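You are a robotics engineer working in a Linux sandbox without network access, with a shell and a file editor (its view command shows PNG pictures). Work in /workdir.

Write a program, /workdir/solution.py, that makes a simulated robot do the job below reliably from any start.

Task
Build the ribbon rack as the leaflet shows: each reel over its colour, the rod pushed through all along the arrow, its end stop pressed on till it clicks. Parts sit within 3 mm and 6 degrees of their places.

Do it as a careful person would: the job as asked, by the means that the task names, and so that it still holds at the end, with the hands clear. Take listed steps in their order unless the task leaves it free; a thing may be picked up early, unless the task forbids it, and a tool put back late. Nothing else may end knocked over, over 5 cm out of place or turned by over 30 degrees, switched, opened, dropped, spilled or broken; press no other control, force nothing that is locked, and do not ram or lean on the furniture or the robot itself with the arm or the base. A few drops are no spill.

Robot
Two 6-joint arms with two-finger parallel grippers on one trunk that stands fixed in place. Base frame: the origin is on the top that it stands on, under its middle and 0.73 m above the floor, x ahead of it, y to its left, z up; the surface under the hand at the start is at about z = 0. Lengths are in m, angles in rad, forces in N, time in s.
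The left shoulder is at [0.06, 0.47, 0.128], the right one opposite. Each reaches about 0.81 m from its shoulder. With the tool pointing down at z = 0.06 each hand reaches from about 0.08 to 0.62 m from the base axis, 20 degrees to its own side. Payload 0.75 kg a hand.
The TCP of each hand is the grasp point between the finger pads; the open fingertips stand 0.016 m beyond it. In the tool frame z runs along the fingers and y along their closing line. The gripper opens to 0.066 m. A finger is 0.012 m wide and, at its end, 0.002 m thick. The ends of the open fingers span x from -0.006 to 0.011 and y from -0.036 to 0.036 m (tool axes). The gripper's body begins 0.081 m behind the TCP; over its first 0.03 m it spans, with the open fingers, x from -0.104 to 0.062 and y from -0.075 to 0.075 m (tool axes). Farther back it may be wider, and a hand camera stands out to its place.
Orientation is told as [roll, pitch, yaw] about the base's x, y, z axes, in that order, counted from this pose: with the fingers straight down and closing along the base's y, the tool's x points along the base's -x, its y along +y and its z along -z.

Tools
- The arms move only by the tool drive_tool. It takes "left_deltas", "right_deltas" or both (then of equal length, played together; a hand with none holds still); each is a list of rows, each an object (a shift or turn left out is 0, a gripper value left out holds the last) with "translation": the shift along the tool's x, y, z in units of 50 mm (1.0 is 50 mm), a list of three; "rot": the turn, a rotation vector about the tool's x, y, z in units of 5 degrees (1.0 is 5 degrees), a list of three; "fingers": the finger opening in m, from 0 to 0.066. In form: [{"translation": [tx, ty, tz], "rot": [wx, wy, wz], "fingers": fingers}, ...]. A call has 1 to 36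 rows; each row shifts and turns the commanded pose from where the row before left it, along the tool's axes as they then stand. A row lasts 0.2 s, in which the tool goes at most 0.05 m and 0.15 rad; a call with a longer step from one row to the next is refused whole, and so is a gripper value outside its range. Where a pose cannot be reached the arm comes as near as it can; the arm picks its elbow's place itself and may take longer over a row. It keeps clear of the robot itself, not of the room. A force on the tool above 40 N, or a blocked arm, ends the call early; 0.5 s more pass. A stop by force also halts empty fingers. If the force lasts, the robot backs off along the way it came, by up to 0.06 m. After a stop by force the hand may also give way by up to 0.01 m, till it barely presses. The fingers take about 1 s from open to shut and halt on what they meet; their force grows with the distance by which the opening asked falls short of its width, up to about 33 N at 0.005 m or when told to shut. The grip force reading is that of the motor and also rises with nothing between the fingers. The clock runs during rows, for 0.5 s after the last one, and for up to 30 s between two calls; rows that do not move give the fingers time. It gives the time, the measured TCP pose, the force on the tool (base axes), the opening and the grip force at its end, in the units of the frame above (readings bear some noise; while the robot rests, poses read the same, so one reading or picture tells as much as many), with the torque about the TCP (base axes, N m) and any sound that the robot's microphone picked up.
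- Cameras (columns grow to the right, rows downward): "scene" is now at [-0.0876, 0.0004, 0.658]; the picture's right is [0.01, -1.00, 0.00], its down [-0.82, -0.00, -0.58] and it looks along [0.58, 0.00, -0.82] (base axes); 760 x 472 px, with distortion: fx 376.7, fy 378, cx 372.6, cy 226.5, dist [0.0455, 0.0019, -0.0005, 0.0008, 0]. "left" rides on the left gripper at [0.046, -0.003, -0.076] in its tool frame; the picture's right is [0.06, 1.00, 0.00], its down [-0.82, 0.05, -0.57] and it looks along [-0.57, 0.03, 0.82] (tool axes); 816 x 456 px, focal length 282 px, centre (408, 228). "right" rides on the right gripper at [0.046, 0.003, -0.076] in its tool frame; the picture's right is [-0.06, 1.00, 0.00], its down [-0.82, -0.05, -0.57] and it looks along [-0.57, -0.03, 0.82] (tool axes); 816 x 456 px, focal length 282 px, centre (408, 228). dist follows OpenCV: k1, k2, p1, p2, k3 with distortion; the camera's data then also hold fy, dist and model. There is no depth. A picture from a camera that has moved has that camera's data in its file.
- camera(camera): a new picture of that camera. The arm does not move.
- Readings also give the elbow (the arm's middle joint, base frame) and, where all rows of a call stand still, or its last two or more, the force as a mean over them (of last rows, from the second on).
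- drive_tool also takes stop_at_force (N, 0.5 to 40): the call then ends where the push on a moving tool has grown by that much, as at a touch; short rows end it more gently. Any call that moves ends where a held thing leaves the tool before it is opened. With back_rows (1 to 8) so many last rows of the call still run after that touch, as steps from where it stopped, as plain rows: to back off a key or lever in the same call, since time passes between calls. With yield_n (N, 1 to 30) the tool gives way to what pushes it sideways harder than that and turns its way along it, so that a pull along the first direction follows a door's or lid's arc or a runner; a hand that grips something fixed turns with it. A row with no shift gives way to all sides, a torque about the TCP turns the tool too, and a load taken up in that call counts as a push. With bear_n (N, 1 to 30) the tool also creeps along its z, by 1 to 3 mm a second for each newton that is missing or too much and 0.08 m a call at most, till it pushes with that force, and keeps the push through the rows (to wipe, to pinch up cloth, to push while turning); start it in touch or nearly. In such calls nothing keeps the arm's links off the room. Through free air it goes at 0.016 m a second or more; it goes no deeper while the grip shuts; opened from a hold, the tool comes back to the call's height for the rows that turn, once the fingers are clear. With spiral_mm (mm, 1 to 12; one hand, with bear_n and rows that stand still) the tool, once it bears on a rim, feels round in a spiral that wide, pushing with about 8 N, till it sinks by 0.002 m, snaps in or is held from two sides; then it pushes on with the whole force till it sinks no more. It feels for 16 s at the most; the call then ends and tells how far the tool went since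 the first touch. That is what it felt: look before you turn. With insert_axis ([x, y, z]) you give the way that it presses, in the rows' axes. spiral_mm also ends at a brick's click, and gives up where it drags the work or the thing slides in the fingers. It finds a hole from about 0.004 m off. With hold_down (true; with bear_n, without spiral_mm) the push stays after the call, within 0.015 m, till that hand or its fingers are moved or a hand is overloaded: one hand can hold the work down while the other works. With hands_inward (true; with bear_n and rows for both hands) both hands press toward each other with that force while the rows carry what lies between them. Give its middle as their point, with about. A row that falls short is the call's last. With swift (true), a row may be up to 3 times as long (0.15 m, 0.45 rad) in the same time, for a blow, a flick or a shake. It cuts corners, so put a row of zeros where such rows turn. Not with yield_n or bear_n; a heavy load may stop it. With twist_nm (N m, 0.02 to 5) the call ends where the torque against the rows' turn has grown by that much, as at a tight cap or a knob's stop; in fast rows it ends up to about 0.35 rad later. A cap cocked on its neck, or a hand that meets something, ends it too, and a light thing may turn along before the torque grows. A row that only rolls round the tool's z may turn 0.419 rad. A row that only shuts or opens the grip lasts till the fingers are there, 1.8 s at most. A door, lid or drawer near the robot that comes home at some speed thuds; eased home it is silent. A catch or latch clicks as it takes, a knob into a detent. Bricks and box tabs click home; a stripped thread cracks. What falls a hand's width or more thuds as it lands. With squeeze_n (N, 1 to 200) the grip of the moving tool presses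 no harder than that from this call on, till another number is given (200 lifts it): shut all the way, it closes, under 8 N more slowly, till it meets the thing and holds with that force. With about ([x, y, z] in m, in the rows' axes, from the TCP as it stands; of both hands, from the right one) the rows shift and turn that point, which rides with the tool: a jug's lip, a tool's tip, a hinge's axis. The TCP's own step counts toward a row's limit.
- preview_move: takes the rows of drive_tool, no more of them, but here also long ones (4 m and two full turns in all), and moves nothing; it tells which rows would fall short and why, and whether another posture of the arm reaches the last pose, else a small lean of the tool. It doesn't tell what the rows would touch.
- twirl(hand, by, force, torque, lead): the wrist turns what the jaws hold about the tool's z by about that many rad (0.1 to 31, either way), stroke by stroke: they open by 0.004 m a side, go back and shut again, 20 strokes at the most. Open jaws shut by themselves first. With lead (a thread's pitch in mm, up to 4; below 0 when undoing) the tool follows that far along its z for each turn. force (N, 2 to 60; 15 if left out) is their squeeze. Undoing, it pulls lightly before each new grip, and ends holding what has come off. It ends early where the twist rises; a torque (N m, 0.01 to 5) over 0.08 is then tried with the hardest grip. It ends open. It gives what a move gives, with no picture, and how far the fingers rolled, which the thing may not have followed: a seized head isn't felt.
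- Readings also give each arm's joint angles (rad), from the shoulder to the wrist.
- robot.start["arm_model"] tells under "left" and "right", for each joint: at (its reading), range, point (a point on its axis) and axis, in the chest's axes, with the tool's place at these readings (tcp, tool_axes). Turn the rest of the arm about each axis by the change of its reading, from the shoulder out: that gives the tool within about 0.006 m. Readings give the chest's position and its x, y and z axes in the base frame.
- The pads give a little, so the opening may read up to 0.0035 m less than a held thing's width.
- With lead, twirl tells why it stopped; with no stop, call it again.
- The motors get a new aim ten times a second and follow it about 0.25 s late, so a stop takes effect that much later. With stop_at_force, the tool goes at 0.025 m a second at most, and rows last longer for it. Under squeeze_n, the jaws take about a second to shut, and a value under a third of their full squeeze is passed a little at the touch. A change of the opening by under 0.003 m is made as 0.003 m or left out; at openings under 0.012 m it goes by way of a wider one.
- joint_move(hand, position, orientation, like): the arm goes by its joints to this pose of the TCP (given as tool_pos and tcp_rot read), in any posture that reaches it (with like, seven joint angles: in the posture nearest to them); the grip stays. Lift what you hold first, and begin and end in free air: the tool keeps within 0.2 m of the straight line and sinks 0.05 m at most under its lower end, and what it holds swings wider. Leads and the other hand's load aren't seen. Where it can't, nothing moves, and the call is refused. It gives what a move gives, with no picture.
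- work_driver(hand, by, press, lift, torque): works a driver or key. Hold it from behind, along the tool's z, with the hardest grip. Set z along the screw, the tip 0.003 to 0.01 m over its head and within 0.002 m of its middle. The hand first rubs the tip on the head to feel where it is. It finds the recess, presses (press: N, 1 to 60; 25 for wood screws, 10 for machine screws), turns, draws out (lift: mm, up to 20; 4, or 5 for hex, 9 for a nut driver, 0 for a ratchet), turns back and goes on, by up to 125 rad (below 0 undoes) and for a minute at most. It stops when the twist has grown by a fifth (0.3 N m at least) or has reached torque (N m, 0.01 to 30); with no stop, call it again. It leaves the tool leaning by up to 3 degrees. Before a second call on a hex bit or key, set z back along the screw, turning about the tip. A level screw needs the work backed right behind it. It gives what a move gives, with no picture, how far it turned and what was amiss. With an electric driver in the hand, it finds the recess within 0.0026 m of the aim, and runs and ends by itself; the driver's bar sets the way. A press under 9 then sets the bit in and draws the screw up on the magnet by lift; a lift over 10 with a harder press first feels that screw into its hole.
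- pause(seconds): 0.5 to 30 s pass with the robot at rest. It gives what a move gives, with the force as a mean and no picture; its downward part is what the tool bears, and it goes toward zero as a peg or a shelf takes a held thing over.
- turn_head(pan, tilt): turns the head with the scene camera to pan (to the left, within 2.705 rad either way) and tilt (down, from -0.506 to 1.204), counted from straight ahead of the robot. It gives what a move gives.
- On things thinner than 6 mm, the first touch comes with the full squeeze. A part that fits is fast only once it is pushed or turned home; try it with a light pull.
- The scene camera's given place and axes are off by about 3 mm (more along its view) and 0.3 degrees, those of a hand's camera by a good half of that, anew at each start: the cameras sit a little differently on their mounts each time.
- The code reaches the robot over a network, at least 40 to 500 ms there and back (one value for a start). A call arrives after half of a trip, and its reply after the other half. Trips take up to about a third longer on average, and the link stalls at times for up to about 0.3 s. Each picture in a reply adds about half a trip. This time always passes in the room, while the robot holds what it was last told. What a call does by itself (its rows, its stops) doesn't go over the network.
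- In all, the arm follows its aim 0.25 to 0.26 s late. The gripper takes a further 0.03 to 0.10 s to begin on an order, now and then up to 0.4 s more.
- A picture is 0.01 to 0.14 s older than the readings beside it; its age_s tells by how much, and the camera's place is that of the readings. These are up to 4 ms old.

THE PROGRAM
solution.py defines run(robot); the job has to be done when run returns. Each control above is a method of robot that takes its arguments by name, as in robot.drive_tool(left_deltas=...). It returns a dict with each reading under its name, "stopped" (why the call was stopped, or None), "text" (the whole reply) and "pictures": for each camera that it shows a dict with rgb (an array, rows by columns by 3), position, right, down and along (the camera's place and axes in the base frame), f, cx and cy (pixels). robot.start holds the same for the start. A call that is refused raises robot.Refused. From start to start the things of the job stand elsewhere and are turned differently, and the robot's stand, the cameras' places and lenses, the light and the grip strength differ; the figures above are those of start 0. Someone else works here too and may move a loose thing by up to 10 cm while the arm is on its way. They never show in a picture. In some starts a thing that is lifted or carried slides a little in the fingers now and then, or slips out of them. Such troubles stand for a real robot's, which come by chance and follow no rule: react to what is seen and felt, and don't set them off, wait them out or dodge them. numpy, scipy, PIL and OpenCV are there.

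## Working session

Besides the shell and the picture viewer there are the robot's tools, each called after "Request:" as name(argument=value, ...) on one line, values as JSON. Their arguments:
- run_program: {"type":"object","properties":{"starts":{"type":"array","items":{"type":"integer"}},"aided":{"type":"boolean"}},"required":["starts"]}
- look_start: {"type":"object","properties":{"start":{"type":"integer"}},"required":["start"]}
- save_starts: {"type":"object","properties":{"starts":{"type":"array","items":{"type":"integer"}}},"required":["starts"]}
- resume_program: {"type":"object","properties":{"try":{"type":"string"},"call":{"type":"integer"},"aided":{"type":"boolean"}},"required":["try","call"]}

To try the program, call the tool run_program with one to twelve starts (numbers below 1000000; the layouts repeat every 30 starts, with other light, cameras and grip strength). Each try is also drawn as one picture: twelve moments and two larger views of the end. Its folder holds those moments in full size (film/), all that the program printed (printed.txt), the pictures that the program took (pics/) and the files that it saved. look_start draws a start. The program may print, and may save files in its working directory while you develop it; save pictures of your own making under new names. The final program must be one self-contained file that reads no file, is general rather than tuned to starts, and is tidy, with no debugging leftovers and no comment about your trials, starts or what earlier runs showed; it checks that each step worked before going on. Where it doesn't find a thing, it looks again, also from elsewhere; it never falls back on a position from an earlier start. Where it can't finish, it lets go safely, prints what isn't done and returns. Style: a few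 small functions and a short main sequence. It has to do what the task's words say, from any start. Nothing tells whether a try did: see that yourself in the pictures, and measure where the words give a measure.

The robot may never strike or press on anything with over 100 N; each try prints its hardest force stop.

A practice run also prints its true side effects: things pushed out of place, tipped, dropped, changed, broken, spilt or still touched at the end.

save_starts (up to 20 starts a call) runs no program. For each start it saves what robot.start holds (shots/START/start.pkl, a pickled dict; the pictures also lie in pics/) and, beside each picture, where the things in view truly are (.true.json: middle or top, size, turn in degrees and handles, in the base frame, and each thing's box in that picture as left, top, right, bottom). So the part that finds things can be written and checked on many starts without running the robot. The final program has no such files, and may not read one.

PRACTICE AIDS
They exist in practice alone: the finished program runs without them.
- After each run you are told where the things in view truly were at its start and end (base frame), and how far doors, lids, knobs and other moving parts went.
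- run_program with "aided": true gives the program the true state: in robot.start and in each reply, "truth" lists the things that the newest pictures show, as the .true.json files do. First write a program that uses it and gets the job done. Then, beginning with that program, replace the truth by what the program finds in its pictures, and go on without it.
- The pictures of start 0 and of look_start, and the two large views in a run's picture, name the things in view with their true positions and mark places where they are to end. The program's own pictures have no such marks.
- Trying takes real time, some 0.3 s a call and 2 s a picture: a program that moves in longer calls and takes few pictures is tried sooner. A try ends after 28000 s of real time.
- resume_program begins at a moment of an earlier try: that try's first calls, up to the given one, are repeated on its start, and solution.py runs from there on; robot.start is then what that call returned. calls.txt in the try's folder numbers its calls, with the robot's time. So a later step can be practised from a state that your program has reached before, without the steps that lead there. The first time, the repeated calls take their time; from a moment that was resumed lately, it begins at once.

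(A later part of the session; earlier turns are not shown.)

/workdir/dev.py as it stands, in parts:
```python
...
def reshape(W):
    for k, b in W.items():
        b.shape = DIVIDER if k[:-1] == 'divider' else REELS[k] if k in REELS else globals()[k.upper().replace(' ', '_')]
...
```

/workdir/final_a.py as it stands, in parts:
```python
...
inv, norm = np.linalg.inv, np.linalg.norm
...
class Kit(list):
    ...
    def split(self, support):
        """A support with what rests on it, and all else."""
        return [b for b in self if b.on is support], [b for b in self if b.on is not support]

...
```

Request:
run_program(starts=[300,301,302,303])

```text
start 300: the program ran to its end; ended at 1223 s after 722 calls; force stops 0; side effects: none; picture: runs/074_start300/film.png
truly, at the start (base frame, m): rack base middle [0.359, 0.001, 0.021], turned -104.0 degrees; divider middle [0.182, 0.39, 0.037], turned -90.0 degrees; divider middle [0.182, 0.346, 0.037], turned -90.0 degrees; divider middle [0.181, 0.302, 0.037], turned -90.0 degrees; divider middle [0.181, 0.258, 0.037], turned -90.0 degrees; divider middle [0.181, 0.214, 0.037], turned -90.0 degrees; divider middle [0.181, 0.17, 0.037], turned -90.0 degrees; red ribbon reel middle [0.353, 0.271, 0.034], turned 15.0 degrees; yellow ribbon reel middle [0.311, 0.431, 0.034], turned 15.0 degrees; green ribbon reel middle [0.367, 0.218, 0.034], turned 15.0 degrees; blue ribbon reel middle [0.339, 0.325, 0.034], turned 15.0 degrees; purple ribbon reel middle [0.325, 0.378, 0.034], turned 15.0 degrees; reel rod middle [0.197, -0.338, 0.025], turned 15.0 degrees; guide bar middle [0.445, -0.364, 0.005], turned 76.0 degrees; brass inch scale middle [0.208, 0.037, 0.019], turned -114.0 degrees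; black end stop middle [0.246, -0.323, 0.016], turned -165.0 degrees
truly, at the end (base frame, m): rack base middle [0.36, 0.004, 0.021], turned -104.0 degrees; divider middle [0.401, 0.097, 0.041], turned 77.0 degrees; divider middle [0.392, 0.058, 0.041], turned 77.0 degrees; divider middle [0.382, 0.019, 0.041], turned 77.0 degrees; divider middle [0.373, -0.02, 0.041], turned 77.0 degrees; divider middle [0.364, -0.059, 0.041], turned -104.0 degrees; divider middle [0.354, -0.097, 0.041], turned -104.0 degrees; red ribbon reel middle [0.396, 0.077, 0.053], turned 166.0 degrees; yellow ribbon reel middle [0.386, 0.038, 0.053], turned 166.0 degrees; green ribbon reel middle [0.377, 0.0, 0.053], turned 166.0 degrees; blue ribbon reel middle [0.368, -0.04, 0.053], turned 166.0 degrees; purple ribbon reel middle [0.358, -0.077, 0.053], turned -14.0 degrees; reel rod middle [0.376, -0.002, 0.056], turned 166.0 degrees; guide bar middle [0.333, 0.011, 0.031], turned 76.0 degrees; brass inch scale middle [0.314, 0.016, 0.025], turned -104.0 degrees; black end stop middle [0.405, 0.116, 0.056], turned 166.0 degrees

start 301: the program ran to its end; ended at 1524 s after 908 calls; force stops 0; side effects: none; picture: runs/074_start301/film.png
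truly, at the start (base frame, m): rack base middle [0.373, -0.044, 0.021], turned -83.0 degrees; divider middle [0.205, 0.323, 0.037], turned -107.0 degrees; divider middle [0.192, 0.281, 0.037], turned -107.0 degrees; divider middle [0.179, 0.239, 0.037], turned -107.0 degrees; divider middle [0.166, 0.197, 0.037], turned -107.0 degrees; divider middle [0.153, 0.155, 0.037], turned -107.0 degrees; divider middle [0.14, 0.113, 0.037], turned -107.0 degrees; red ribbon reel middle [0.398, 0.217, 0.034], turned 4.0 degrees; yellow ribbon reel middle [0.388, 0.381, 0.034], turned 4.0 degrees; green ribbon reel middle [0.401, 0.162, 0.034], turned 4.0 degrees; blue ribbon reel middle [0.394, 0.272, 0.034], turned 4.0 degrees; purple ribbon reel middle [0.391, 0.327, 0.034], turned 4.0 degrees; reel rod middle [0.241, -0.403, 0.025], turned 15.0 degrees; guide bar middle [0.444, -0.345, 0.005], turned 75.0 degrees; brass inch scale middle [0.223, -0.062, 0.019], turned -71.0 degrees; black end stop middle [0.29, -0.389, 0.016], turned -165.0 degrees
truly, at the end (base frame, m): rack base middle [0.373, -0.044, 0.021], turned -83.0 degrees; divider middle [0.378, 0.058, 0.041], turned 97.0 degrees; divider middle [0.383, 0.018, 0.041], turned 97.0 degrees; divider middle [0.388, -0.022, 0.041], turned 97.0 degrees; divider middle [0.394, -0.061, 0.041], turned 97.0 degrees; divider middle [0.399, -0.101, 0.041], turned 97.0 degrees; divider middle [0.404, -0.141, 0.041], turned 97.0 degrees; red ribbon reel middle [0.382, 0.036, 0.053], turned -173.0 degrees; yellow ribbon reel middle [0.387, -0.003, 0.053], turned -173.0 degrees; green ribbon reel middle [0.392, -0.04, 0.053], turned -173.0 degrees; blue ribbon reel middle [0.397, -0.079, 0.053], turned -173.0 degrees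; purple ribbon reel middle [0.402, -0.12, 0.053], turned -173.0 degrees; reel rod middle [0.392, -0.044, 0.056], turned -173.0 degrees; guide bar middle [0.345, -0.047, 0.031], turned 97.0 degrees; brass inch scale middle [0.326, -0.049, 0.025], turned -83.0 degrees; black end stop middle [0.376, 0.077, 0.056], turned -173.0 degrees

start 302: the program ran to its end; ended at 1378 s after 814 calls; force stops 0; side effects: none; picture: runs/074_start302/film.png
truly, at the start (base frame, m): rack base middle [0.318, -0.002, 0.021], turned -86.0 degrees; divider middle [0.247, 0.402, 0.037], turned -90.0 degrees; divider middle [0.248, 0.358, 0.037], turned -90.0 degrees; divider middle [0.248, 0.314, 0.037], turned -90.0 degrees; divider middle [0.248, 0.27, 0.037], turned -90.0 degrees; divider middle [0.248, 0.226, 0.037], turned -90.0 degrees; divider middle [0.249, 0.182, 0.037], turned -90.0 degrees; red ribbon reel middle [0.359, 0.289, 0.034], turned -9.0 degrees; yellow ribbon reel middle [0.384, 0.452, 0.034], turned -9.0 degrees; green ribbon reel middle [0.35, 0.235, 0.034], turned -9.0 degrees; blue ribbon reel middle [0.367, 0.343, 0.034], turned -9.0 degrees; purple ribbon reel middle [0.376, 0.398, 0.034], turned -9.0 degrees; reel rod middle [0.239, -0.293, 0.025], turned 0.0 degrees; guide bar middle [0.476, -0.357, 0.005], turned 110.0 degrees; brass inch scale middle [0.179, -0.011, 0.019], turned -87.0 degrees; black end stop middle [0.291, -0.291, 0.016], turned -179.0 degrees
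truly, at the end (base frame, m): rack base middle [0.321, 0.002, 0.021], turned -85.0 degrees; divider middle [0.33, 0.103, 0.041], turned -85.0 degrees; divider middle [0.334, 0.063, 0.041], turned 95.0 degrees; divider middle [0.337, 0.023, 0.041], turned 95.0 degrees; divider middle [0.34, -0.016, 0.041], turned 94.0 degrees; divider middle [0.343, -0.057, 0.041], turned 95.0 degrees; divider middle [0.347, -0.096, 0.041], turned 95.0 degrees; red ribbon reel middle [0.332, 0.082, 0.053], turned -175.0 degrees; yellow ribbon reel middle [0.336, 0.043, 0.053], turned -175.0 degrees; green ribbon reel middle [0.339, 0.003, 0.053], turned -175.0 degrees; blue ribbon reel middle [0.342, -0.035, 0.053], turned -176.0 degrees; purple ribbon reel middle [0.345, -0.076, 0.053], turned -175.0 degrees; reel rod middle [0.339, 0.001, 0.056], turned 5.0 degrees; guide bar middle [0.292, 0.0, 0.031], turned -85.0 degrees; brass inch scale middle [0.273, -0.002, 0.025], turned -85.0 degrees; black end stop middle [0.328, 0.122, 0.056], turned 5.0 degrees

start 303: the program ran to its end; ended at 1175 s after 765 calls; force stops 0; side effects: none; picture: runs/074_start303/film.png
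truly, at the start (base frame, m): rack base middle [0.393, -0.06, 0.021], turned -118.0 degrees; divider middle [0.324, 0.368, 0.037], turned -98.0 degrees; divider middle [0.318, 0.324, 0.037], turned -98.0 degrees; divider middle [0.312, 0.281, 0.037], turned -98.0 degrees; divider middle [0.306, 0.237, 0.037], turned -98.0 degrees; divider middle [0.301, 0.193, 0.037], turned -98.0 degrees; divider middle [0.295, 0.15, 0.037], turned -98.0 degrees; red ribbon reel middle [0.423, 0.198, 0.034], turned -4.0 degrees; yellow ribbon reel middle [0.435, 0.363, 0.034], turned -4.0 degrees; green ribbon reel middle [0.419, 0.143, 0.034], turned -4.0 degrees; blue ribbon reel middle [0.427, 0.253, 0.034], turned -4.0 degrees; purple ribbon reel middle [0.431, 0.308, 0.034], turned -4.0 degrees; reel rod middle [0.259, -0.37, 0.025], turned -13.0 degrees; guide bar middle [0.522, -0.415, 0.005], turned -33.0 degrees; brass inch scale middle [0.199, -0.016, 0.019], turned -83.0 degrees; black end stop middle [0.309, -0.381, 0.016], turned 167.0 degrees
truly, at the end (base frame, m): rack base middle [0.396, -0.058, 0.021], turned -117.0 degrees; divider middle [0.459, 0.022, 0.041], turned -118.0 degrees; divider middle [0.44, -0.013, 0.041], turned -118.0 degrees; divider middle [0.422, -0.049, 0.041], turned -118.0 degrees; divider middle [0.403, -0.084, 0.041], turned -117.0 degrees; divider middle [0.385, -0.12, 0.041], turned -117.0 degrees; divider middle [0.366, -0.155, 0.041], turned -117.0 degrees; red ribbon reel middle [0.449, 0.003, 0.053], turned 153.0 degrees; yellow ribbon reel middle [0.431, -0.033, 0.053], turned 153.0 degrees; green ribbon reel middle [0.412, -0.068, 0.053], turned 152.0 degrees; blue ribbon reel middle [0.394, -0.104, 0.053], turned -27.0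 degrees; purple ribbon reel middle [0.376, -0.138, 0.053], turned 153.0 degrees; reel rod middle [0.411, -0.069, 0.056], turned 153.0 degrees; guide bar middle [0.371, -0.045, 0.031], turned -117.0 degrees; brass inch scale middle [0.354, -0.036, 0.025], turned -118.0 degrees; black end stop middle [0.467, 0.039, 0.056], turned -27.0 degrees
```

Request:
run_program(starts=[304,305,306,307,308,309,310,311])

```text
start 304: the program ran to its end; ended at 1508 s after 949 calls; force stops 0; side effects: none; picture: runs/075_start304/film.png
truly, at the start (base frame, m): rack base middle [0.398, -0.056, 0.021], turned -75.0 degrees; divider middle [0.241, 0.324, 0.037], turned -113.0 degrees; divider middle [0.224, 0.284, 0.037], turned -113.0 degrees; divider middle [0.206, 0.244, 0.037], turned -113.0 degrees; divider middle [0.189, 0.203, 0.037], turned -113.0 degrees; divider middle [0.171, 0.163, 0.037], turned -113.0 degrees; divider middle [0.154, 0.122, 0.037], turned -113.0 degrees; red ribbon reel middle [0.438, 0.229, 0.034], turned 1.0 degrees; yellow ribbon reel middle [0.435, 0.394, 0.034], turned 1.0 degrees; green ribbon reel middle [0.438, 0.174, 0.034], turned 1.0 degrees; blue ribbon reel middle [0.437, 0.284, 0.034], turned 1.0 degrees; purple ribbon reel middle [0.436, 0.339, 0.034], turned 1.0 degrees; reel rod middle [0.231, -0.362, 0.025], turned -15.0 degrees; guide bar middle [0.505, -0.412, 0.005], turned -98.0 degrees; brass inch scale middle [0.223, -0.114, 0.019], turned -66.0 degrees; black end stop middle [0.28, -0.373, 0.016], turned 165.0 degrees
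truly, at the end (base frame, m): rack base middle [0.398, -0.056, 0.021], turned -74.0 degrees; divider middle [0.389, 0.045, 0.041], turned -75.0 degrees; divider middle [0.4, 0.007, 0.041], turned 105.0 degrees; divider middle [0.41, -0.032, 0.041], turned -75.0 degrees; divider middle [0.421, -0.07, 0.041], turned -75.0 degrees; divider middle [0.432, -0.109, 0.041], turned -74.0 degrees; divider middle [0.443, -0.147, 0.041], turned -74.0 degrees; red ribbon reel middle [0.396, 0.026, 0.053], turned -164.0 degrees; yellow ribbon reel middle [0.406, -0.012, 0.053], turned -165.0 degrees; green ribbon reel middle [0.416, -0.049, 0.053], turned 15.0 degrees; blue ribbon reel middle [0.427, -0.088, 0.053], turned -165.0 degrees; purple ribbon reel middle [0.438, -0.127, 0.053], turned -165.0 degrees; reel rod middle [0.417, -0.053, 0.056], turned -164.0 degrees; guide bar middle [0.372, -0.063, 0.031], turned -75.0 degrees; brass inch scale middle [0.352, -0.069, 0.025], turned -74.0 degrees; black end stop middle [0.384, 0.064, 0.056], turned 16.0 degrees

start 305: the program ran to its end; ended at 1502 s after 775 calls; force stops 0; side effects: none; picture: runs/075_start305/film.png
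truly, at the start (base frame, m): rack base middle [0.393, -0.003, 0.021], turned -114.0 degrees; divider middle [0.263, 0.4, 0.037], turned -114.0 degrees; divider middle [0.245, 0.36, 0.037], turned -114.0 degrees; divider middle [0.227, 0.32, 0.037], turned -114.0 degrees; divider middle [0.209, 0.28, 0.037], turned -114.0 degrees; divider middle [0.191, 0.24, 0.037], turned -114.0 degrees; divider middle [0.173, 0.199, 0.037], turned -114.0 degrees; red ribbon reel middle [0.383, 0.286, 0.034], turned -18.0 degrees; yellow ribbon reel middle [0.434, 0.443, 0.034], turned -18.0 degrees; green ribbon reel middle [0.366, 0.234, 0.034], turned -18.0 degrees; blue ribbon reel middle [0.4, 0.339, 0.034], turned -18.0 degrees; purple ribbon reel middle [0.417, 0.391, 0.034], turned -18.0 degrees; reel rod middle [0.174, -0.29, 0.025], turned 5.0 degrees; guide bar middle [0.408, -0.372, 0.005], turned -95.0 degrees; brass inch scale middle [0.208, -0.028, 0.019], turned -86.0 degrees; black end stop middle [0.225, -0.285, 0.016], turned -175.0 degrees
truly, at the end (base frame, m): rack base middle [0.397, 0.004, 0.021], turned -113.0 degrees; divider middle [0.453, 0.088, 0.041], turned -113.0 degrees; divider middle [0.438, 0.052, 0.041], turned -113.0 degrees; divider middle [0.422, 0.015, 0.041], turned 67.0 degrees; divider middle [0.406, -0.022, 0.041], turned 67.0 degrees; divider middle [0.391, -0.059, 0.041], turned 67.0 degrees; divider middle [0.375, -0.095, 0.041], turned -113.0 degrees; red ribbon reel middle [0.446, 0.069, 0.053], turned 157.0 degrees; yellow ribbon reel middle [0.43, 0.032, 0.053], turned 157.0 degrees; green ribbon reel middle [0.416, -0.002, 0.053], turned 157.0 degrees; blue ribbon reel middle [0.399, -0.041, 0.053], turned 157.0 degrees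; purple ribbon reel middle [0.384, -0.076, 0.053], turned 157.0 degrees; reel rod middle [0.414, -0.006, 0.056], turned 157.0 degrees; guide bar middle [0.372, 0.015, 0.031], turned 67.0 degrees; brass inch scale middle [0.353, 0.022, 0.025], turned -113.0 degrees; black end stop middle [0.462, 0.106, 0.056], turned 157.0 degrees

start 306: the program ran to its end; ended at 1588 s after 868 calls; force stops 0; side effects: none; picture: runs/075_start306/film.png
truly, at the start (base frame, m): rack base middle [0.344, -0.059, 0.021], turned -97.0 degrees; divider middle [0.212, 0.34, 0.037], turned -120.0 degrees; divider middle [0.19, 0.302, 0.037], turned -120.0 degrees; divider middle [0.168, 0.264, 0.037], turned -120.0 degrees; divider middle [0.146, 0.226, 0.037], turned -120.0 degrees; divider middle [0.124, 0.188, 0.037], turned -120.0 degrees; divider middle [0.102, 0.15, 0.037], turned -120.0 degrees; red ribbon reel middle [0.342, 0.229, 0.034], turned -4.0 degrees; yellow ribbon reel middle [0.353, 0.394, 0.034], turned -4.0 degrees; green ribbon reel middle [0.338, 0.174, 0.034], turned -4.0 degrees; blue ribbon reel middle [0.346, 0.284, 0.034], turned -4.0 degrees; purple ribbon reel middle [0.349, 0.339, 0.034], turned -4.0 degrees; reel rod middle [0.216, -0.407, 0.025], turned 2.0 degrees; guide bar middle [0.522, -0.377, 0.005], turned -160.0 degrees; brass inch scale middle [0.199, -0.089, 0.019], turned -114.0 degrees; black end stop middle [0.267, -0.403, 0.016], turned -178.0 degrees
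truly, at the end (base frame, m): rack base middle [0.343, -0.057, 0.021], turned -96.0 degrees; divider middle [0.372, 0.041, 0.041], turned 84.0 degrees; divider middle [0.368, 0.001, 0.041], turned 84.0 degrees; divider middle [0.364, -0.039, 0.041], turned 84.0 degrees; divider middle [0.36, -0.079, 0.041], turned 84.0 degrees; divider middle [0.356, -0.119, 0.041], turned -96.0 degrees; divider middle [0.351, -0.158, 0.041], turned -96.0 degrees; red ribbon reel middle [0.371, 0.02, 0.053], turned 174.0 degrees; yellow ribbon reel middle [0.366, -0.019, 0.053], turned 174.0 degrees; green ribbon reel middle [0.363, -0.061, 0.053], turned 174.0 degrees; blue ribbon reel middle [0.359, -0.098, 0.053], turned 172.0 degrees; purple ribbon reel middle [0.355, -0.138, 0.053], turned 174.0 degrees; reel rod middle [0.362, -0.061, 0.056], turned 174.0 degrees; guide bar middle [0.316, -0.054, 0.031], turned 84.0 degrees; brass inch scale middle [0.296, -0.051, 0.025], turned -96.0 degrees; black end stop middle [0.375, 0.06, 0.056], turned 174.0 degrees

start 307: the program ran to its end; ended at 1443 s after 871 calls; force stops 0; side effects: none; picture: runs/075_start307/film.png
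truly, at the start (base frame, m): rack base middle [0.394, -0.045, 0.021], turned -79.0 degrees; divider middle [0.21, 0.313, 0.037], turned -81.0 degrees; divider middle [0.217, 0.27, 0.037], turned -81.0 degrees; divider middle [0.224, 0.226, 0.037], turned -81.0 degrees; divider middle [0.231, 0.183, 0.037], turned -81.0 degrees; divider middle [0.237, 0.139, 0.037], turned -81.0 degrees; divider middle [0.244, 0.096, 0.037], turned -81.0 degrees; red ribbon reel middle [0.397, 0.236, 0.034], turned -15.0 degrees; yellow ribbon reel middle [0.439, 0.395, 0.034], turned -15.0 degrees; green ribbon reel middle [0.382, 0.183, 0.034], turned -15.0 degrees; blue ribbon reel middle [0.411, 0.289, 0.034], turned -15.0 degrees; purple ribbon reel middle [0.425, 0.342, 0.034], turned -15.0 degrees; reel rod middle [0.211, -0.332, 0.025], turned -7.0 degrees; guide bar middle [0.439, -0.282, 0.005], turned -9.0 degrees; brass inch scale middle [0.2, -0.081, 0.019], turned -126.0 degrees; black end stop middle [0.262, -0.337, 0.016], turned 173.0 degrees
truly, at the end (base frame, m): rack base middle [0.395, -0.044, 0.021], turned -79.0 degrees; divider middle [0.394, 0.057, 0.041], turned 101.0 degrees; divider middle [0.401, 0.018, 0.041], turned 101.0 degrees; divider middle [0.409, -0.021, 0.041], turned 101.0 degrees; divider middle [0.416, -0.06, 0.041], turned 100.0 degrees; divider middle [0.424, -0.099, 0.041], turned 101.0 degrees; divider middle [0.431, -0.139, 0.041], turned -79.0 degrees; red ribbon reel middle [0.399, 0.037, 0.053], turned -169.0 degrees; yellow ribbon reel middle [0.406, -0.001, 0.053], turned -169.0 degrees; green ribbon reel middle [0.413, -0.039, 0.053], turned 11.0 degrees; blue ribbon reel middle [0.421, -0.078, 0.053], turned 9.0 degrees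; purple ribbon reel middle [0.428, -0.118, 0.053], turned 10.0 degrees; reel rod middle [0.414, -0.043, 0.056], turned -169.0 degrees; guide bar middle [0.367, -0.049, 0.031], turned -79.0 degrees; brass inch scale middle [0.347, -0.054, 0.025], turned -79.0 degrees; black end stop middle [0.391, 0.077, 0.056], turned 12.0 degrees

start 308: the program ran to its end; ended at 1568 s after 866 calls; force stops 0; side effects: none; picture: runs/075_start308/film.png
truly, at the start (base frame, m): rack base middle [0.371, -0.037, 0.021], turned -84.0 degrees; divider middle [0.221, 0.38, 0.037], turned -86.0 degrees; divider middle [0.224, 0.336, 0.037], turned -86.0 degrees; divider middle [0.227, 0.292, 0.037], turned -86.0 degrees; divider middle [0.23, 0.248, 0.037], turned -86.0 degrees; divider middle [0.233, 0.204, 0.037], turned -86.0 degrees; divider middle [0.236, 0.16, 0.037], turned -86.0 degrees; red ribbon reel middle [0.384, 0.251, 0.034], turned -3.0 degrees; yellow ribbon reel middle [0.393, 0.416, 0.034], turned -3.0 degrees; green ribbon reel middle [0.381, 0.196, 0.034], turned -3.0 degrees; blue ribbon reel middle [0.387, 0.306, 0.034], turned -3.0 degrees; purple ribbon reel middle [0.39, 0.361, 0.034], turned -3.0 degrees; reel rod middle [0.159, -0.249, 0.025], turned 6.0 degrees; guide bar middle [0.326, -0.376, 0.005], turned -81.0 degrees; brass inch scale middle [0.228, 0.013, 0.019], turned -120.0 degrees; black end stop middle [0.209, -0.242, 0.016], turned -174.0 degrees
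truly, at the end (base frame, m): rack base middle [0.372, -0.036, 0.021], turned -84.0 degrees; divider middle [0.379, 0.065, 0.041], turned 97.0 degrees; divider middle [0.383, 0.025, 0.041], turned 97.0 degrees; divider middle [0.387, -0.014, 0.041], turned 97.0 degrees; divider middle [0.392, -0.054, 0.041], turned -83.0 degrees; divider middle [0.396, -0.094, 0.041], turned -83.0 degrees; divider middle [0.401, -0.134, 0.041], turned -84.0 degrees; red ribbon reel middle [0.38, 0.044, 0.053], turned -173.0 degrees; yellow ribbon reel middle [0.385, 0.005, 0.053], turned -174.0 degrees; green ribbon reel middle [0.389, -0.034, 0.053], turned -174.0 degrees; blue ribbon reel middle [0.394, -0.074, 0.053], turned -176.0 degrees; purple ribbon reel middle [0.397, -0.112, 0.053], turned -174.0 degrees; reel rod middle [0.39, -0.039, 0.056], turned -174.0 degrees; guide bar middle [0.344, -0.039, 0.031], turned -83.0 degrees; brass inch scale middle [0.324, -0.042, 0.025], turned -84.0 degrees; black end stop middle [0.376, 0.082, 0.056], turned -175.0 degrees

start 309: the program ran to its end; ended at 1366 s after 835 calls; force stops 0; side effects: none; picture: runs/075_start309/film.png
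truly, at the start (base frame, m): rack base middle [0.389, -0.055, 0.021], turned -102.0 degrees; divider middle [0.277, 0.397, 0.037], turned -91.0 degrees; divider middle [0.276, 0.353, 0.037], turned -91.0 degrees; divider middle [0.275, 0.309, 0.037], turned -91.0 degrees; divider middle [0.275, 0.265, 0.037], turned -91.0 degrees; divider middle [0.274, 0.221, 0.037], turned -91.0 degrees; divider middle [0.273, 0.177, 0.037], turned -91.0 degrees; red ribbon reel middle [0.431, 0.228, 0.034], turned -8.0 degrees; yellow ribbon reel middle [0.455, 0.392, 0.034], turned -8.0 degrees; green ribbon reel middle [0.424, 0.174, 0.034], turned -8.0 degrees; blue ribbon reel middle [0.439, 0.283, 0.034], turned -8.0 degrees; purple ribbon reel middle [0.447, 0.337, 0.034], turned -8.0 degrees; reel rod middle [0.207, -0.382, 0.025], turned 0.0 degrees; guide bar middle [0.483, -0.43, 0.005], turned -98.0 degrees; brass inch scale middle [0.24, -0.108, 0.019], turned -75.0 degrees; black end stop middle [0.258, -0.381, 0.016], turned -180.0 degrees
truly, at the end (base frame, m): rack base middle [0.385, -0.051, 0.021], turned -103.0 degrees; divider middle [0.425, 0.042, 0.041], turned -103.0 degrees; divider middle [0.416, 0.003, 0.041], turned -103.0 degrees; divider middle [0.407, -0.036, 0.041], turned -103.0 degrees; divider middle [0.398, -0.075, 0.041], turned -103.0 degrees; divider middle [0.389, -0.114, 0.041], turned -103.0 degrees; divider middle [0.38, -0.152, 0.041], turned -103.0 degrees; red ribbon reel middle [0.421, 0.022, 0.053], turned -13.0 degrees; yellow ribbon reel middle [0.412, -0.017, 0.053], turned 167.0 degrees; green ribbon reel middle [0.404, -0.054, 0.053], turned 167.0 degrees; blue ribbon reel middle [0.395, -0.094, 0.053], turned 165.0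 degrees; purple ribbon reel middle [0.386, -0.132, 0.053], turned 167.0 degrees; reel rod middle [0.403, -0.058, 0.056], turned 167.0 degrees; guide bar middle [0.358, -0.045, 0.031], turned -103.0 degrees; brass inch scale middle [0.338, -0.041, 0.025], turned -103.0 degrees; black end stop middle [0.43, 0.061, 0.056], turned -13.0 degrees
guide bar: the guide bar was not gripped

start 310: the program ran to its end; ended at 748 s after 378 calls; force stops 0; side effects: none; picture: runs/075_start310/film.png
truly, at the start (base frame, m): rack base middle [0.345, 0.007, 0.021], turned -113.0 degrees; divider middle [0.116, 0.337, 0.037], turned -84.0 degrees; divider middle [0.12, 0.293, 0.037], turned -84.0 degrees; divider middle [0.124, 0.249, 0.037], turned -84.0 degrees; divider middle [0.129, 0.205, 0.037], turned -84.0 degrees; divider middle [0.133, 0.161, 0.037], turned -84.0 degrees; divider middle [0.138, 0.118, 0.037], turned -84.0 degrees; red ribbon reel middle [0.4, 0.314, 0.034], turned 30.0 degrees; yellow ribbon reel middle [0.317, 0.457, 0.034], turned 30.0 degrees; green ribbon reel middle [0.427, 0.266, 0.034], turned 30.0 degrees; blue ribbon reel middle [0.372, 0.362, 0.034], turned 30.0 degrees; purple ribbon reel middle [0.344, 0.409, 0.034], turned 30.0 degrees; reel rod middle [0.243, -0.315, 0.025], turned -8.0 degrees; guide bar middle [0.491, -0.363, 0.005], turned -73.0 degrees; brass inch scale middle [0.157, -0.046, 0.019], turned -89.0 degrees; black end stop middle [0.294, -0.32, 0.016], turned 172.0 degrees
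truly, at the end (base frame, m): rack base middle [0.345, 0.007, 0.021], turned -113.0 degrees; divider middle [0.4, 0.092, 0.041], turned 67.0 degrees; divider middle [0.385, 0.055, 0.041], turned 67.0 degrees; divider middle [0.37, 0.018, 0.041], turned 68.0 degrees; divider middle [0.355, -0.019, 0.041], turned 68.0 degrees; divider middle [0.339, -0.055, 0.041], turned 67.0 degrees; divider middle [0.324, -0.093, 0.041], turned 68.0 degrees; red ribbon reel middle [0.399, 0.314, 0.034], turned 27.0 degrees; yellow ribbon reel middle [0.316, 0.457, 0.034], turned 28.0 degrees; green ribbon reel middle [0.427, 0.267, 0.034], turned 6.0 degrees; blue ribbon reel middle [0.348, -0.035, 0.051], turned 154.0 degrees; purple ribbon reel middle [0.331, -0.076, 0.051], turned 157.0 degrees; reel rod middle [0.243, -0.315, 0.025], turned -8.0 degrees; guide bar middle [0.491, -0.363, 0.005], turned -73.0 degrees; brass inch scale middle [0.157, -0.046, 0.019], turned -89.0 degrees; black end stop middle [0.294, -0.32, 0.016], turned 172.0 degrees
blue reel: the left arm was stopped: stopped in row 5 (left hand): the held thing left the tool; the commanded pose is now the measured one
blue reel: the blue reel is not found
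blue reel: the blue reel is not found
blue reel: the blue reel is not found
blue reel: the blue reel is not found
Not done: blue reel, green reel, yellow reel, red reel, threading the rod, pushing the rod home, end stop, guide bar, scale (gave up after 5 attempts).

start 311: the program ran to its end; ended at 1464 s after 876 calls; force stops 0; side effects: none; picture: runs/075_start311/film.png
truly, at the start (base frame, m): rack base middle [0.408, -0.035, 0.021], turned -96.0 degrees; divider middle [0.166, 0.363, 0.037], turned -62.0 degrees; divider middle [0.187, 0.325, 0.037], turned -62.0 degrees; divider middle [0.207, 0.286, 0.037], turned -62.0 degrees; divider middle [0.228, 0.247, 0.037], turned -62.0 degrees; divider middle [0.249, 0.209, 0.037], turned -62.0 degrees; divider middle [0.27, 0.17, 0.037], turned -62.0 degrees; red ribbon reel middle [0.362, 0.213, 0.034], turned -6.0 degrees; yellow ribbon reel middle [0.378, 0.377, 0.034], turned -6.0 degrees; green ribbon reel middle [0.357, 0.158, 0.034], turned -6.0 degrees; blue ribbon reel middle [0.368, 0.268, 0.034], turned -6.0 degrees; purple ribbon reel middle [0.373, 0.323, 0.034], turned -6.0 degrees; reel rod middle [0.241, -0.373, 0.025], turned 15.0 degrees; guide bar middle [0.538, -0.445, 0.005], turned -37.0 degrees; brass inch scale middle [0.239, -0.045, 0.019], turned -120.0 degrees; black end stop middle [0.29, -0.359, 0.016], turned -165.0 degrees
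truly, at the end (base frame, m): rack base middle [0.407, -0.036, 0.021], turned -94.0 degrees; divider middle [0.433, 0.062, 0.041], turned 86.0 degrees; divider middle [0.43, 0.022, 0.041], turned 86.0 degrees; divider middle [0.427, -0.018, 0.041], turned -94.0 degrees; divider middle [0.424, -0.058, 0.041], turned -94.0 degrees; divider middle [0.421, -0.098, 0.041], turned -94.0 degrees; divider middle [0.418, -0.137, 0.041], turned -94.0 degrees; red ribbon reel middle [0.431, 0.041, 0.053], turned 175.0 degrees; yellow ribbon reel middle [0.428, 0.002, 0.053], turned 176.0 degrees; green ribbon reel middle [0.426, -0.036, 0.053], turned 177.0 degrees; blue ribbon reel middle [0.422, -0.078, 0.053], turned 175.0 degrees; purple ribbon reel middle [0.419, -0.116, 0.053], turned 176.0 degrees; reel rod middle [0.426, -0.04, 0.056], turned 176.0 degrees; guide bar middle [0.379, -0.034, 0.031], turned -94.0 degrees; brass inch scale middle [0.36, -0.032, 0.025], turned -94.0 degrees; black end stop middle [0.435, 0.081, 0.056], turned 176.0 degrees
blue reel: the blue reel does not sit right
```

```bash
cd /workdir; ls runs/074_start300 | head -20; cat runs/074_start300/printed.txt | head; ls runs/074_start300/film | head -20
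```

```text
calls.txt
film
film.png
pics
printed.txt
solution.py
00_0s.png
01_65s.png
02_102s.png
03_146s.png
04_208s.png
05_297s.png
06_422s.png
07_581s.png
08_800s.png
09_937s.png
10_1096s.png
11_1223s.png
```

```bash
cd /workdir && cmp solution.py final_a.py && cat > ends.py <<'E'
"""ends.py file : worst miss of each kind of part, from the 'truly, at the end' figures (x y z yaw in mm/deg; base, 6 dividers, red yellow green blue purple, rod, bar, scale, stop)"""
import sys, numpy as np
for l in open(sys.argv[1]):
    s,*v=l.replace(';',' ').split(); v=np.array(v,float).reshape(-1,4); b=v[0]; a=np.radians(b[3])
    R=np.array([[np.cos(a),np.sin(a)],[-np.sin(a),np.cos(a)]]); p=np.c_[(v[1:,:2]-b[:2])@R.T,v[1:,2]]
    p[:6]=p[:6][np.argsort(p[:6,0])]
    want=np.array([(x,18,41) for x in range(-100,101,40)]+[(x,18,53) for x in range(-80,81,40)]+[(2.8,18,56),(0,-28,31),(0,-48,25),(-117.7,18,56)])
    d=np.linalg.norm(p-want,axis=1); t=abs((v[1:,3]-b[3]+45)%90-45)
    print(s,' '.join('%s %.1f/%.0f'%(n,d[i:j].max(),t[i:j].max()) for n,i,j in (('div',0,6),('reel',6,11),('rod',11,12),('bar',12,13),('scale',13,14),('stop',14,15))),'| stop-rod %.1f'%(p[11,0]-p[14,0]))
E
cat > ends_a.txt <<'E'
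300 360 4 21 -104; 401 97 41 77; 392 58 41 77; 382 19 41 77; 373 -20 41 77; 364 -59 41 -104; 354 -97 41 -104; 396 77 53 166; 386 38 53 166; 377 0 53 166; 368 -40 53 166; 358 -77 53 -14; 376 -2 56 166; 333 11 31 76; 314 16 25 -104; 405 116 56 166
301 373 -44 21 -83; 378 58 41 97; 383 18 41 97; 388 -22 41 97; 394 -61 41 97; 399 -101 41 97; 404 -141 41 97; 382 36 53 -173; 387 -3 53 -173; 392 -40 53 -173; 397 -79 53 -173; 402 -120 53 -173; 392 -44 56 -173; 345 -47 31 97; 326 -49 25 -83; 376 77 56 -173
302 321 2 21 -85; 330 103 41 -85; 334 63 41 95; 337 23 41 95; 340 -16 41 94; 343 -57 41 95; 347 -96 41 95; 332 82 53 -175; 336 43 53 -175; 339 3 53 -175; 342 -35 53 -176; 345 -76 53 -175; 339 1 56 5; 292 0 31 -85; 273 -2 25 -85; 328 122 56 5
303 396 -58 21 -117; 459 22 41 -118; 440 -13 41 -118; 422 -49 41 -118; 403 -84 41 -117; 385 -120 41 -117; 366 -155 41 -117; 449 3 53 153; 431 -33 53 153; 412 -68 53 152; 394 -104 53 -27; 376 -138 53 153; 411 -69 56 153; 371 -45 31 -117; 354 -36 25 -118; 467 39 56 -27
304 398 -56 21 -74; 389 45 41 -75; 400 7 41 105; 410 -32 41 -75; 421 -70 41 -75; 432 -109 41 -74; 443 -147 41 -74; 396 26 53 -164; 406 -12 53 -165; 416 -49 53 15; 427 -88 53 -165; 438 -127 53 -165; 417 -53 56 -164; 372 -63 31 -75; 352 -69 25 -74; 384 64 56 16
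305 397 4 21 -113; 453 88 41 -113; 438 52 41 -113; 422 15 41 67; 406 -22 41 67; 391 -59 41 67; 375 -95 41 -113; 446 69 53 157; 430 32 53 157; 416 -2 53 157; 399 -41 53 157; 384 -76 53 157; 414 -6 56 157; 372 15 31 67; 353 22 25 -113; 462 106 56 157
306 343 -57 21 -96; 372 41 41 84; 368 1 41 84; 364 -39 41 84; 360 -79 41 84; 356 -119 41 -96; 351 -158 41 -96; 371 20 53 174; 366 -19 53 174; 363 -61 53 174; 359 -98 53 172; 355 -138 53 174; 362 -61 56 174; 316 -54 31 84; 296 -51 25 -96; 375 60 56 174
307 395 -44 21 -79; 394 57 41 101; 401 18 41 101; 409 -21 41 101; 416 -60 41 100; 424 -99 41 101; 431 -139 41 -79; 399 37 53 -169; 406 -1 53 -169; 413 -39 53 11; 421 -78 53 9; 428 -118 53 10; 414 -43 56 -169; 367 -49 31 -79; 347 -54 25 -79; 391 77 56 12
308 372 -36 21 -84; 379 65 41 97; 383 25 41 97; 387 -14 41 97; 392 -54 41 -83; 396 -94 41 -83; 401 -134 41 -84; 380 44 53 -173; 385 5 53 -174; 389 -34 53 -174; 394 -74 53 -176; 397 -112 53 -174; 390 -39 56 -174; 344 -39 31 -83; 324 -42 25 -84; 376 82 56 -175
309 385 -51 21 -103; 425 42 41 -103; 416 3 41 -103; 407 -36 41 -103; 398 -75 41 -103; 389 -114 41 -103; 380 -152 41 -103; 421 22 53 -13; 412 -17 53 167; 404 -54 53 167; 395 -94 53 165; 386 -132 53 167; 403 -58 56 167; 358 -45 31 -103; 338 -41 25 -103; 430 61 56 -13
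311 407 -36 21 -94; 433 62 41 86; 430 22 41 86; 427 -18 41 -94; 424 -58 41 -94; 421 -98 41 -94; 418 -137 41 -94; 431 41 53 175; 428 2 53 176; 426 -36 53 177; 422 -78 53 175; 419 -116 53 176; 426 -40 56 176; 379 -34 31 -94; 360 -32 25 -94; 435 81 56 176
E
python3 ends.py ends_a.txt; grep -n "" runs/075_start310/calls.txt | sed -n '335,352p'; ls runs/075_start310/pics | tail -50 | grep png | tr '\n' ' '
```

```text
300 div 1.1/1 reel 1.2/0 rod 1.3/0 bar 0.3/0 scale 0.7/0 stop 2.3/0 | stop-rod 121.5
301 div 1.0/0 reel 2.8/0 rod 1.0/0 bar 0.5/0 scale 1.1/0 stop 2.1/0 | stop-rod 122.0
302 div 1.4/1 reel 1.3/1 rod 0.3/0 bar 1.2/0 scale 0.3/0 stop 1.4/0 | stop-rod 121.5
303 div 1.8/1 reel 2.6/1 rod 0.4/0 bar 0.3/0 scale 0.8/1 stop 1.6/0 | stop-rod 121.7
304 div 1.3/1 reel 2.8/1 rod 1.2/0 bar 1.2/1 scale 0.3/0 stop 2.2/0 | stop-rod 121.6
305 div 1.1/0 reel 2.6/0 rod 1.6/0 bar 0.8/0 scale 0.8/0 stop 2.5/0 | stop-rod 121.9
306 div 1.4/0 reel 3.0/2 rod 1.5/0 bar 0.8/0 scale 1.2/0 stop 2.6/0 | stop-rod 121.7
307 div 0.8/1 reel 2.0/2 rod 0.9/0 bar 0.6/0 scale 1.2/0 stop 2.2/1 | stop-rod 122.2
308 div 0.8/1 reel 2.1/2 rod 2.1/0 bar 0.2/1 scale 1.0/0 stop 1.9/1 | stop-rod 121.8
309 div 0.5/0 reel 1.8/2 rod 1.1/0 bar 0.4/0 scale 0.8/0 stop 1.7/0 | stop-rod 122.0
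311 div 1.2/0 reel 1.6/1 rod 1.2/0 bar 0.1/0 scale 1.1/0 stop 2.0/0 | stop-rod 121.3
335:335 639.5 s joint_move
336:336 639.6 s camera
337:337 661.4 s turn_head
338:338 661.5 s camera
339:339 665.5 s turn_head
340:340 665.6 s camera
341:341 669.8 s turn_head
342:342 669.9 s camera
343:343 673.5 s drive_tool
344:344 674.9 s drive_tool
345:345 676.1 s drive_tool
346:346 676.9 s joint_move
347:347 677.7 s drive_tool
348:348 679.1 s drive_tool
349:349 680.3 s drive_tool
350:350 681.1 s joint_move
351:351 681.2 s camera
352:352 697.0 s turn_head
297_left.png 307_left.png 309_left.png 318_left.png 323_left.png 333_left.png 335_left.png 346_left.png 348_left.png 363_scene.png 365_scene.png 367_scene.png 369_scene.png 378_scene.png 380_scene.png 382_scene.png 384_scene.png 393_scene.png 395_scene.png 397_scene.png 399_scene.png 408_scene.png 410_scene.png 412_scene.png 414_scene.png 
```

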